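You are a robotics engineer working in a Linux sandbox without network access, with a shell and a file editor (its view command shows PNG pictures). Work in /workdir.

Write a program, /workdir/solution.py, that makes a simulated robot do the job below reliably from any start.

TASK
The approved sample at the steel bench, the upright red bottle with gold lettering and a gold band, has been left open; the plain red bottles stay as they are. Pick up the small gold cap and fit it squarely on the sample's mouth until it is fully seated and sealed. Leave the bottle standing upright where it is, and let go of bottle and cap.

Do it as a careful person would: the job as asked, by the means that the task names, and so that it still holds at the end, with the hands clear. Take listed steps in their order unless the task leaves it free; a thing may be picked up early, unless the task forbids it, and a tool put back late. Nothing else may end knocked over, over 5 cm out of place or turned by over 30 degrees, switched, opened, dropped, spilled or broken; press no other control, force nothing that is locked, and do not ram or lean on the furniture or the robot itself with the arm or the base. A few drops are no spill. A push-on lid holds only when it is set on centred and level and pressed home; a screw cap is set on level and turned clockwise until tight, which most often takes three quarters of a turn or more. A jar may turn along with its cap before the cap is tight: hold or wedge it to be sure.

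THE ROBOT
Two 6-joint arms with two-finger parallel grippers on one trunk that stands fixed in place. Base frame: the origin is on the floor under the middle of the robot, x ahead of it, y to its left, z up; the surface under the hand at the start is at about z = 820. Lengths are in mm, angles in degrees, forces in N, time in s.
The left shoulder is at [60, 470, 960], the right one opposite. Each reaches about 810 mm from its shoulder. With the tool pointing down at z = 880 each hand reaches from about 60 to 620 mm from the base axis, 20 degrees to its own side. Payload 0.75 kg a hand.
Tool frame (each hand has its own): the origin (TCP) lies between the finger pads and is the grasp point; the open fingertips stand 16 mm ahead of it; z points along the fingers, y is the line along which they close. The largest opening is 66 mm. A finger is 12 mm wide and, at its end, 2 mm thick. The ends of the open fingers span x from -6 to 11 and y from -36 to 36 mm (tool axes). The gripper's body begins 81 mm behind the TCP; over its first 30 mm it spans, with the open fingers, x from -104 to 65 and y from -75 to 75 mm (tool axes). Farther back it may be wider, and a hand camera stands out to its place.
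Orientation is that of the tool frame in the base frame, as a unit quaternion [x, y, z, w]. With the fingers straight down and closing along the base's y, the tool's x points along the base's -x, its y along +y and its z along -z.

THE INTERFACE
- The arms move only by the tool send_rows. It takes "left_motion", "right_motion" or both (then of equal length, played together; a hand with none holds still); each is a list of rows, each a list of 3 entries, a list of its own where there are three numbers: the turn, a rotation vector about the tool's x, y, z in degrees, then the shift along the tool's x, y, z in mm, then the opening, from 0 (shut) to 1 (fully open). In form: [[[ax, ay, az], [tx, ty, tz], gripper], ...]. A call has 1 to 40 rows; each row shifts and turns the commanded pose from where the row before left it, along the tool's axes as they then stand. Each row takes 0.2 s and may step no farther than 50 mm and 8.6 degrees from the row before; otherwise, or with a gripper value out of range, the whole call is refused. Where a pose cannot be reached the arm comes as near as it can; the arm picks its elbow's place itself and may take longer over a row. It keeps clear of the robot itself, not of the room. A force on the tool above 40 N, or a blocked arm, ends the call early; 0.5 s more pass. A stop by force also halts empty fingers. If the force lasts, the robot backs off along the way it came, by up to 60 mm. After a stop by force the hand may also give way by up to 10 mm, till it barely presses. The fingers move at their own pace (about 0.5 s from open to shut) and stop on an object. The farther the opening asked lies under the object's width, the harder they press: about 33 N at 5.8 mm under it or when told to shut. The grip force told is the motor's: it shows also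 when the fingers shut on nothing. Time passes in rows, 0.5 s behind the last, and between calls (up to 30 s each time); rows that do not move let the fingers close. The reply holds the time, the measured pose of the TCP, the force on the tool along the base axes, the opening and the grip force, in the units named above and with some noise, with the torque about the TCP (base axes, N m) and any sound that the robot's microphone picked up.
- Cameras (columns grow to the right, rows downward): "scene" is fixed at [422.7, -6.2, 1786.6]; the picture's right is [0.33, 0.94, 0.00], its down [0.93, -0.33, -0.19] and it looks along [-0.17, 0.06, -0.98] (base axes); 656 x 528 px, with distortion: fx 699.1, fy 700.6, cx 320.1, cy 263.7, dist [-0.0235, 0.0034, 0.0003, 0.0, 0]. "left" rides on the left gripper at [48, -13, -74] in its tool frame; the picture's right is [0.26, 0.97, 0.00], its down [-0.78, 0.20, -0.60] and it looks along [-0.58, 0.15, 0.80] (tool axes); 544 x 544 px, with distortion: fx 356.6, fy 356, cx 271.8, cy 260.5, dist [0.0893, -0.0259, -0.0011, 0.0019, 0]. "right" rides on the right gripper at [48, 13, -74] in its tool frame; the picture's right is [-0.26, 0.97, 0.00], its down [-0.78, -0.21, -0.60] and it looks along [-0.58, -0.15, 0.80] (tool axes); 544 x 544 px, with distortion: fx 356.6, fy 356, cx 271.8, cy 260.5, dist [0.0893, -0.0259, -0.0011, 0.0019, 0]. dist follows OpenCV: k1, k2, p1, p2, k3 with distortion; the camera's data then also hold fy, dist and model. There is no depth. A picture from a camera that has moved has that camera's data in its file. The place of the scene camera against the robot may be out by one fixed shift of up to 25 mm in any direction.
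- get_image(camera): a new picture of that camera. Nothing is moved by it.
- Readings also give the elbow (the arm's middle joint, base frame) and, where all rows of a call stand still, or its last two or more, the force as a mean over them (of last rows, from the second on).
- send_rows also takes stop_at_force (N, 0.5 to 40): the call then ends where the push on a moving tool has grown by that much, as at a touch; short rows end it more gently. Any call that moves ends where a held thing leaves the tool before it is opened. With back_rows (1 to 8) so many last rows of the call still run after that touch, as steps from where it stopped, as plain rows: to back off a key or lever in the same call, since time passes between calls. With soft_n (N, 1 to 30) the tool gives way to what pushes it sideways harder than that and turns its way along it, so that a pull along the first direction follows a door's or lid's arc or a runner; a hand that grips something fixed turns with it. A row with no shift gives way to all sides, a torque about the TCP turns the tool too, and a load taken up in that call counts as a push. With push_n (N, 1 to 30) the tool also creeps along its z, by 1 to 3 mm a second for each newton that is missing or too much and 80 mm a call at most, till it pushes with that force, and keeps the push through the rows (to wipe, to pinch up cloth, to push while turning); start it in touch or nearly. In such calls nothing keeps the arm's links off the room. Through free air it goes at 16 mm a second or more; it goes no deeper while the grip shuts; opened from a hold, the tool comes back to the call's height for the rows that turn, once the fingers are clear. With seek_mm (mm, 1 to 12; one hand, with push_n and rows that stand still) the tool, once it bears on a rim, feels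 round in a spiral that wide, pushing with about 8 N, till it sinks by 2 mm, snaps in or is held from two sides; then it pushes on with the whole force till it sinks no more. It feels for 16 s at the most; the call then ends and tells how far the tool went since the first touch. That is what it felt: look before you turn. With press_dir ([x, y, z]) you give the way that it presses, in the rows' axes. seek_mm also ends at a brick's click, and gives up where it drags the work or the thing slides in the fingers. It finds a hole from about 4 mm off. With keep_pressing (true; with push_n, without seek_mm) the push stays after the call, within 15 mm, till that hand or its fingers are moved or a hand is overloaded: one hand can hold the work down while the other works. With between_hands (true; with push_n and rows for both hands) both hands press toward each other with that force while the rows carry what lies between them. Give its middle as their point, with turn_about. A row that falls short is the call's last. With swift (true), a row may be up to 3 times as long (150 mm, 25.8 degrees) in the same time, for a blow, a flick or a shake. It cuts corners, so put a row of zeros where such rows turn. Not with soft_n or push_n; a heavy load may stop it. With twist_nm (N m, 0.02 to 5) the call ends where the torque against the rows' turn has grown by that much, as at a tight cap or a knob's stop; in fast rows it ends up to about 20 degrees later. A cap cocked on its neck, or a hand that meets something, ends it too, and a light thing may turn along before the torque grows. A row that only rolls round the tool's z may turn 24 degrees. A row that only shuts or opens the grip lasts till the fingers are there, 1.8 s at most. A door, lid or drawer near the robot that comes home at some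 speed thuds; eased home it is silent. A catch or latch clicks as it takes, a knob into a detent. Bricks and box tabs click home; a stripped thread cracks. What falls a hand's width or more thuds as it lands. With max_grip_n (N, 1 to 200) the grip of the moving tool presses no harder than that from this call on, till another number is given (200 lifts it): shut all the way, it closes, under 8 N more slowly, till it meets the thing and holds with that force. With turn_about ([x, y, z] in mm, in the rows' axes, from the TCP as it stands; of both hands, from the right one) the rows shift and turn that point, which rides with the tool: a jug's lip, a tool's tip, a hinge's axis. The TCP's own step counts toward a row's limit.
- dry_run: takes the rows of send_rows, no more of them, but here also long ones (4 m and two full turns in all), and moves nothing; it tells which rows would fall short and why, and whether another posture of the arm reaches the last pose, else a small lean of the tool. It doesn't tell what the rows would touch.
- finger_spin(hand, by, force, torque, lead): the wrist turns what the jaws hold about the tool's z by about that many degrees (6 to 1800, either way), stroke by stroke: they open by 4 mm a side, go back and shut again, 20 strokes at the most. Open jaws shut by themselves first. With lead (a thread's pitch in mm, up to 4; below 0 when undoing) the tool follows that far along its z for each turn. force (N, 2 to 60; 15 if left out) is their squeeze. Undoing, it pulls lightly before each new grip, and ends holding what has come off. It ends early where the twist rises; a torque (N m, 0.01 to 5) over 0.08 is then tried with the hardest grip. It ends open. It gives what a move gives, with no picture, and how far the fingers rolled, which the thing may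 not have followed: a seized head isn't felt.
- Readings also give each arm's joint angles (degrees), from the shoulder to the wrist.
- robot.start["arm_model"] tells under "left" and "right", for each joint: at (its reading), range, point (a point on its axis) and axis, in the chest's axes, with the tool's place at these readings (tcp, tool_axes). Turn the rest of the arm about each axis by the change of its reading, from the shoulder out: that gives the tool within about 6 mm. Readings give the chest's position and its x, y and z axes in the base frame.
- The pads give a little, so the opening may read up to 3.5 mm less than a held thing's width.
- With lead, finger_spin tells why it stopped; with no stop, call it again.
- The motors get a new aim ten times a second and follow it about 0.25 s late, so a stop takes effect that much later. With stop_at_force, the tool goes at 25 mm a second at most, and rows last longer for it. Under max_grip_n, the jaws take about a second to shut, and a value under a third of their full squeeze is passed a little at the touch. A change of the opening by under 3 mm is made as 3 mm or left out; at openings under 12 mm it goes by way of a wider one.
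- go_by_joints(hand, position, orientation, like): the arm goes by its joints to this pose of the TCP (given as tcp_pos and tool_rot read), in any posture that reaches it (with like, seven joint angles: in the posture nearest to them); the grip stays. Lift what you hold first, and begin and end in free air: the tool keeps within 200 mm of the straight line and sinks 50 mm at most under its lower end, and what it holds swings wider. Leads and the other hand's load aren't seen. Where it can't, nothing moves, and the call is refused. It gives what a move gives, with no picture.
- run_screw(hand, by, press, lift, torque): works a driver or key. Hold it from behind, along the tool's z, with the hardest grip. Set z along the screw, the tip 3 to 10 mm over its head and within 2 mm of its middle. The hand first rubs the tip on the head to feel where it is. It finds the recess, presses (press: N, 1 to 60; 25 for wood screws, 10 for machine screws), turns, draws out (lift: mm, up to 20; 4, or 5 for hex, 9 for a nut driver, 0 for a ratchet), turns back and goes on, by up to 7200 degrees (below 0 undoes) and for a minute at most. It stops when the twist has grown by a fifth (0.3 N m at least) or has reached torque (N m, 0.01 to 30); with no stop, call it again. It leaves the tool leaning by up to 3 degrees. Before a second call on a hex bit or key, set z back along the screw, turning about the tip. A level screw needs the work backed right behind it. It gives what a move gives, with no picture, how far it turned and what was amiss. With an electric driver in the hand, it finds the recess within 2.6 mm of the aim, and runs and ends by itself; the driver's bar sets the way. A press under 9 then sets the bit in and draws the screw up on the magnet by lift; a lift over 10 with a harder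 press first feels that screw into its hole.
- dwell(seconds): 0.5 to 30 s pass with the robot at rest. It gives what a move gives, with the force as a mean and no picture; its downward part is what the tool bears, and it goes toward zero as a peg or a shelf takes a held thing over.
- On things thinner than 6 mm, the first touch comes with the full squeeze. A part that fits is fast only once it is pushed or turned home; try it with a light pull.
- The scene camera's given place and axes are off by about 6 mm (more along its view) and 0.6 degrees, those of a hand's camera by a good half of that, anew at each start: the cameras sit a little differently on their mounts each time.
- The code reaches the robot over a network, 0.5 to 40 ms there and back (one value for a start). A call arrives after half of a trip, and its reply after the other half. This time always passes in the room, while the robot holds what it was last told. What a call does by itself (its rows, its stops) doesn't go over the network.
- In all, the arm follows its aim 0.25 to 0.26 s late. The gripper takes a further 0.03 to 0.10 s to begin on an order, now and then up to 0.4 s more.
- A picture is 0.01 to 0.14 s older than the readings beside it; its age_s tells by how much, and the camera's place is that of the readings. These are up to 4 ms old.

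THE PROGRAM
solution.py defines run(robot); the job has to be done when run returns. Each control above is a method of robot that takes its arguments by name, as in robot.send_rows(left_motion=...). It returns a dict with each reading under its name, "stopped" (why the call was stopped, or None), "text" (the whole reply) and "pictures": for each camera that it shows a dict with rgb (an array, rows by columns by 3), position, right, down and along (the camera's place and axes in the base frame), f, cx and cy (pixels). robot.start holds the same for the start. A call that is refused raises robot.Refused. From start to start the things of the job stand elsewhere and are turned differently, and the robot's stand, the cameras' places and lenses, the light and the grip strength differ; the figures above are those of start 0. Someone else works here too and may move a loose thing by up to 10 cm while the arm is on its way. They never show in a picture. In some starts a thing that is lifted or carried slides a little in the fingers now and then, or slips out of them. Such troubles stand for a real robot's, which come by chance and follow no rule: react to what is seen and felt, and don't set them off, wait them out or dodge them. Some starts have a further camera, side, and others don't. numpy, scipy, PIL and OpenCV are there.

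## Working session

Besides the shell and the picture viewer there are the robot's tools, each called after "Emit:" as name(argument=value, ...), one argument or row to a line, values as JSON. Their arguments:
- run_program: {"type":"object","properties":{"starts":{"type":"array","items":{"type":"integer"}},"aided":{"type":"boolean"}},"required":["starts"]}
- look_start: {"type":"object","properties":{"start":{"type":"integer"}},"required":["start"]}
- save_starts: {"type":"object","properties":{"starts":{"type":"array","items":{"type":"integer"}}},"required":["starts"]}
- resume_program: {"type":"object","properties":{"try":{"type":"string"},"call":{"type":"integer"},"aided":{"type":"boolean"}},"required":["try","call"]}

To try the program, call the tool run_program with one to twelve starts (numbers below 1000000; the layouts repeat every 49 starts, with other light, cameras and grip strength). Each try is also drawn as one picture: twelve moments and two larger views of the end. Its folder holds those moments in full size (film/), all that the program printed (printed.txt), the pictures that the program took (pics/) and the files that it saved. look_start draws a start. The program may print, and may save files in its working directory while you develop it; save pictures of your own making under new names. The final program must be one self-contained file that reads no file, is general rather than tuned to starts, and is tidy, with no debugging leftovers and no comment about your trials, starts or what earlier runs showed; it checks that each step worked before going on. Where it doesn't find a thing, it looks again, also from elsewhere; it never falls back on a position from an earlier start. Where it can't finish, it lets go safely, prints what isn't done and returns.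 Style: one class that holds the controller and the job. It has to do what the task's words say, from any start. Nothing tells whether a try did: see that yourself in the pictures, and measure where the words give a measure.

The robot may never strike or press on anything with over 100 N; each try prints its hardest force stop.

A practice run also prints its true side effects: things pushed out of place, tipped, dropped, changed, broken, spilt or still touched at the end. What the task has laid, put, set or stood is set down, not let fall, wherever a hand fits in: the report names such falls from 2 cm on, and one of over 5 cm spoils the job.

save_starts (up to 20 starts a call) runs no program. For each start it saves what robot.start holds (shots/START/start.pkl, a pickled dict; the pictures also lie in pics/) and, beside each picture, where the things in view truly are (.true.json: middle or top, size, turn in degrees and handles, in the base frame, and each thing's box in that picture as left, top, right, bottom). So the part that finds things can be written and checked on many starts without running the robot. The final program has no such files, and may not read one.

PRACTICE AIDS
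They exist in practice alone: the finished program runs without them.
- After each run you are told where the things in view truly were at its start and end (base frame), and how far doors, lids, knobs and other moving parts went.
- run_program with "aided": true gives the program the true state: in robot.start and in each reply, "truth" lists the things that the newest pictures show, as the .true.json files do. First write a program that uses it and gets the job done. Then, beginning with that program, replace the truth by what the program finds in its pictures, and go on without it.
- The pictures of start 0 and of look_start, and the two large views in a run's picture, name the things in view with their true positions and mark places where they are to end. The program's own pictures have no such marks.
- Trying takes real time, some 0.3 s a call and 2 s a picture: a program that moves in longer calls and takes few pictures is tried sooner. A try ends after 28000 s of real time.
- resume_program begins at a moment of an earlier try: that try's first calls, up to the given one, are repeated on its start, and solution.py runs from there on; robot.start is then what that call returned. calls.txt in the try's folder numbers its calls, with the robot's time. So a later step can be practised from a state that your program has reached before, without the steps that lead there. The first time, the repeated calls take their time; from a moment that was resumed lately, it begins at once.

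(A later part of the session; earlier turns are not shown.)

View /workdir/dev/m1.png

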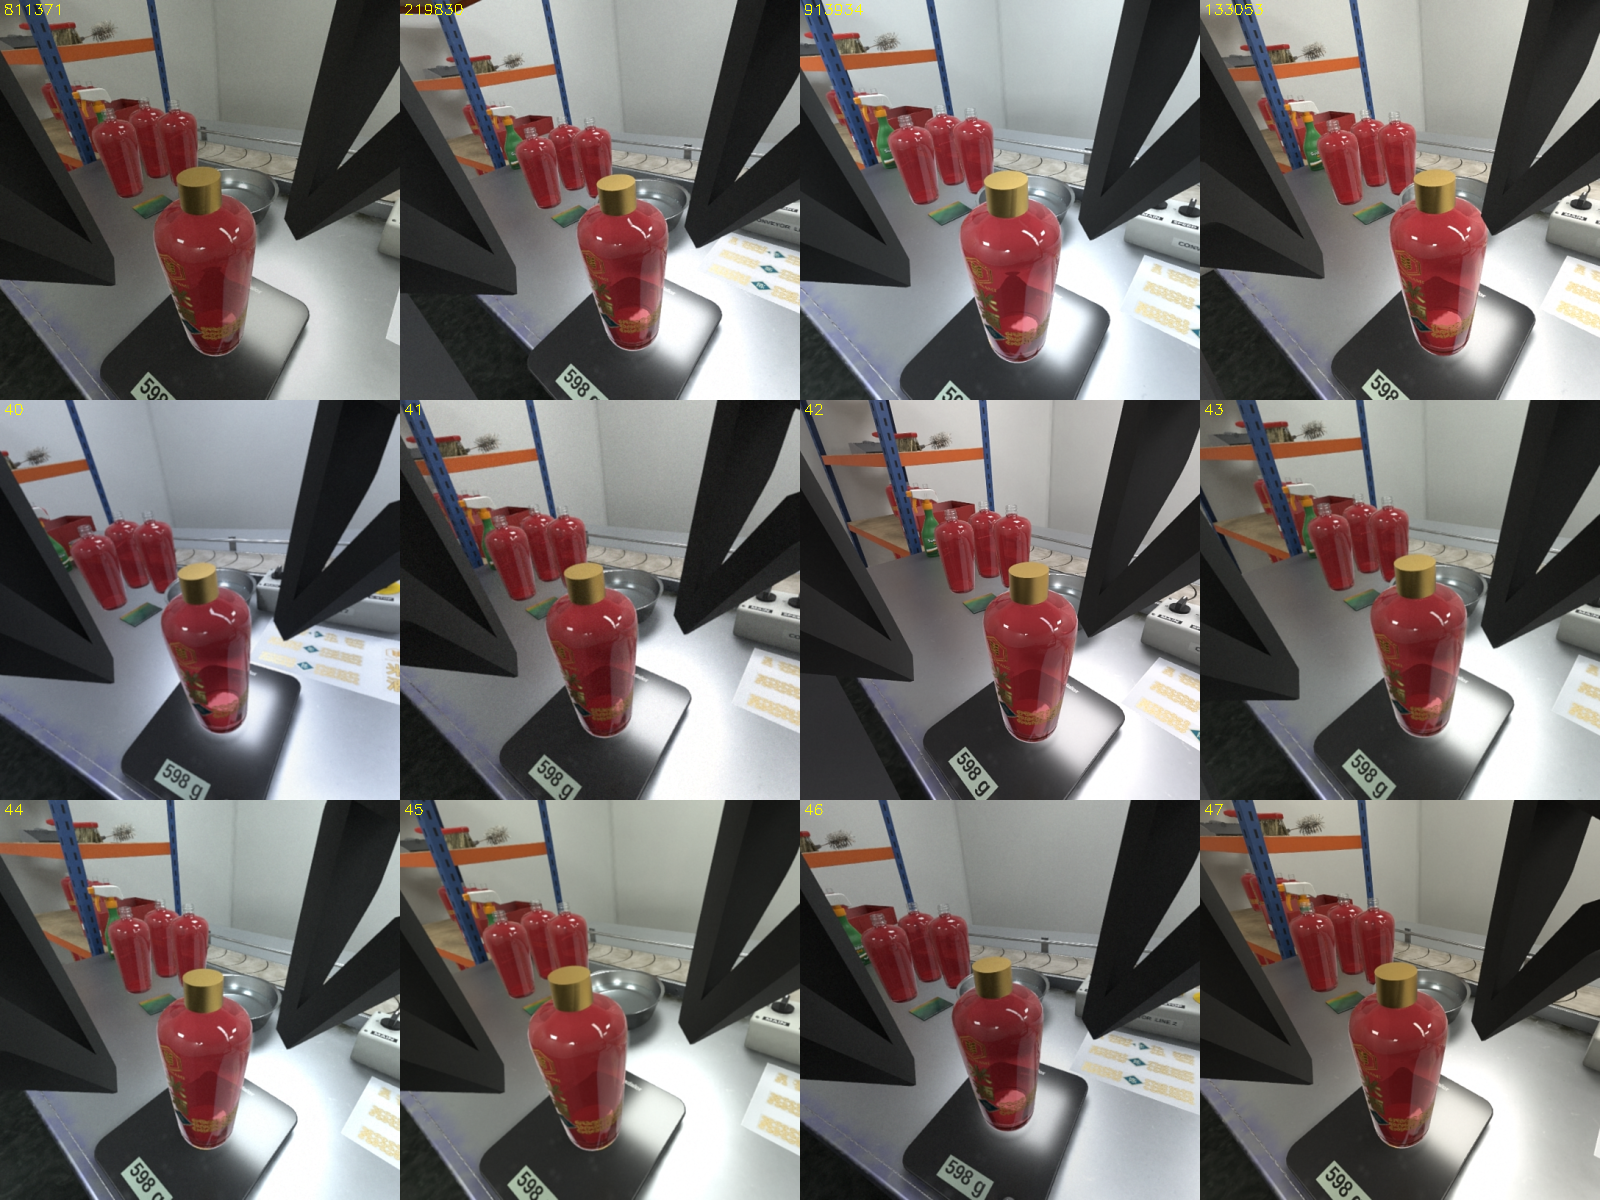

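View /workdir/runs/032_start46/film.png

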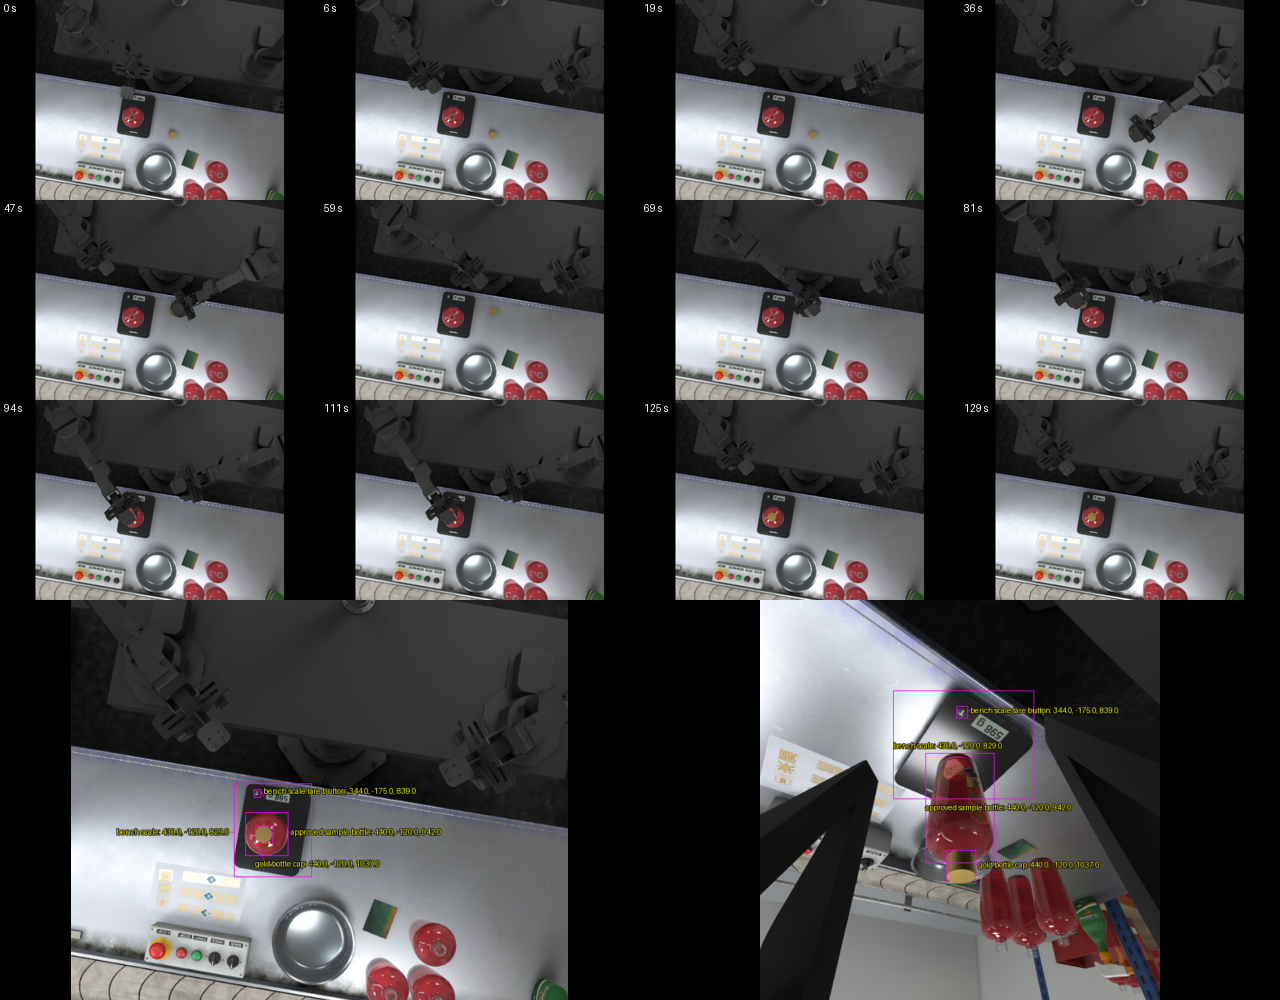

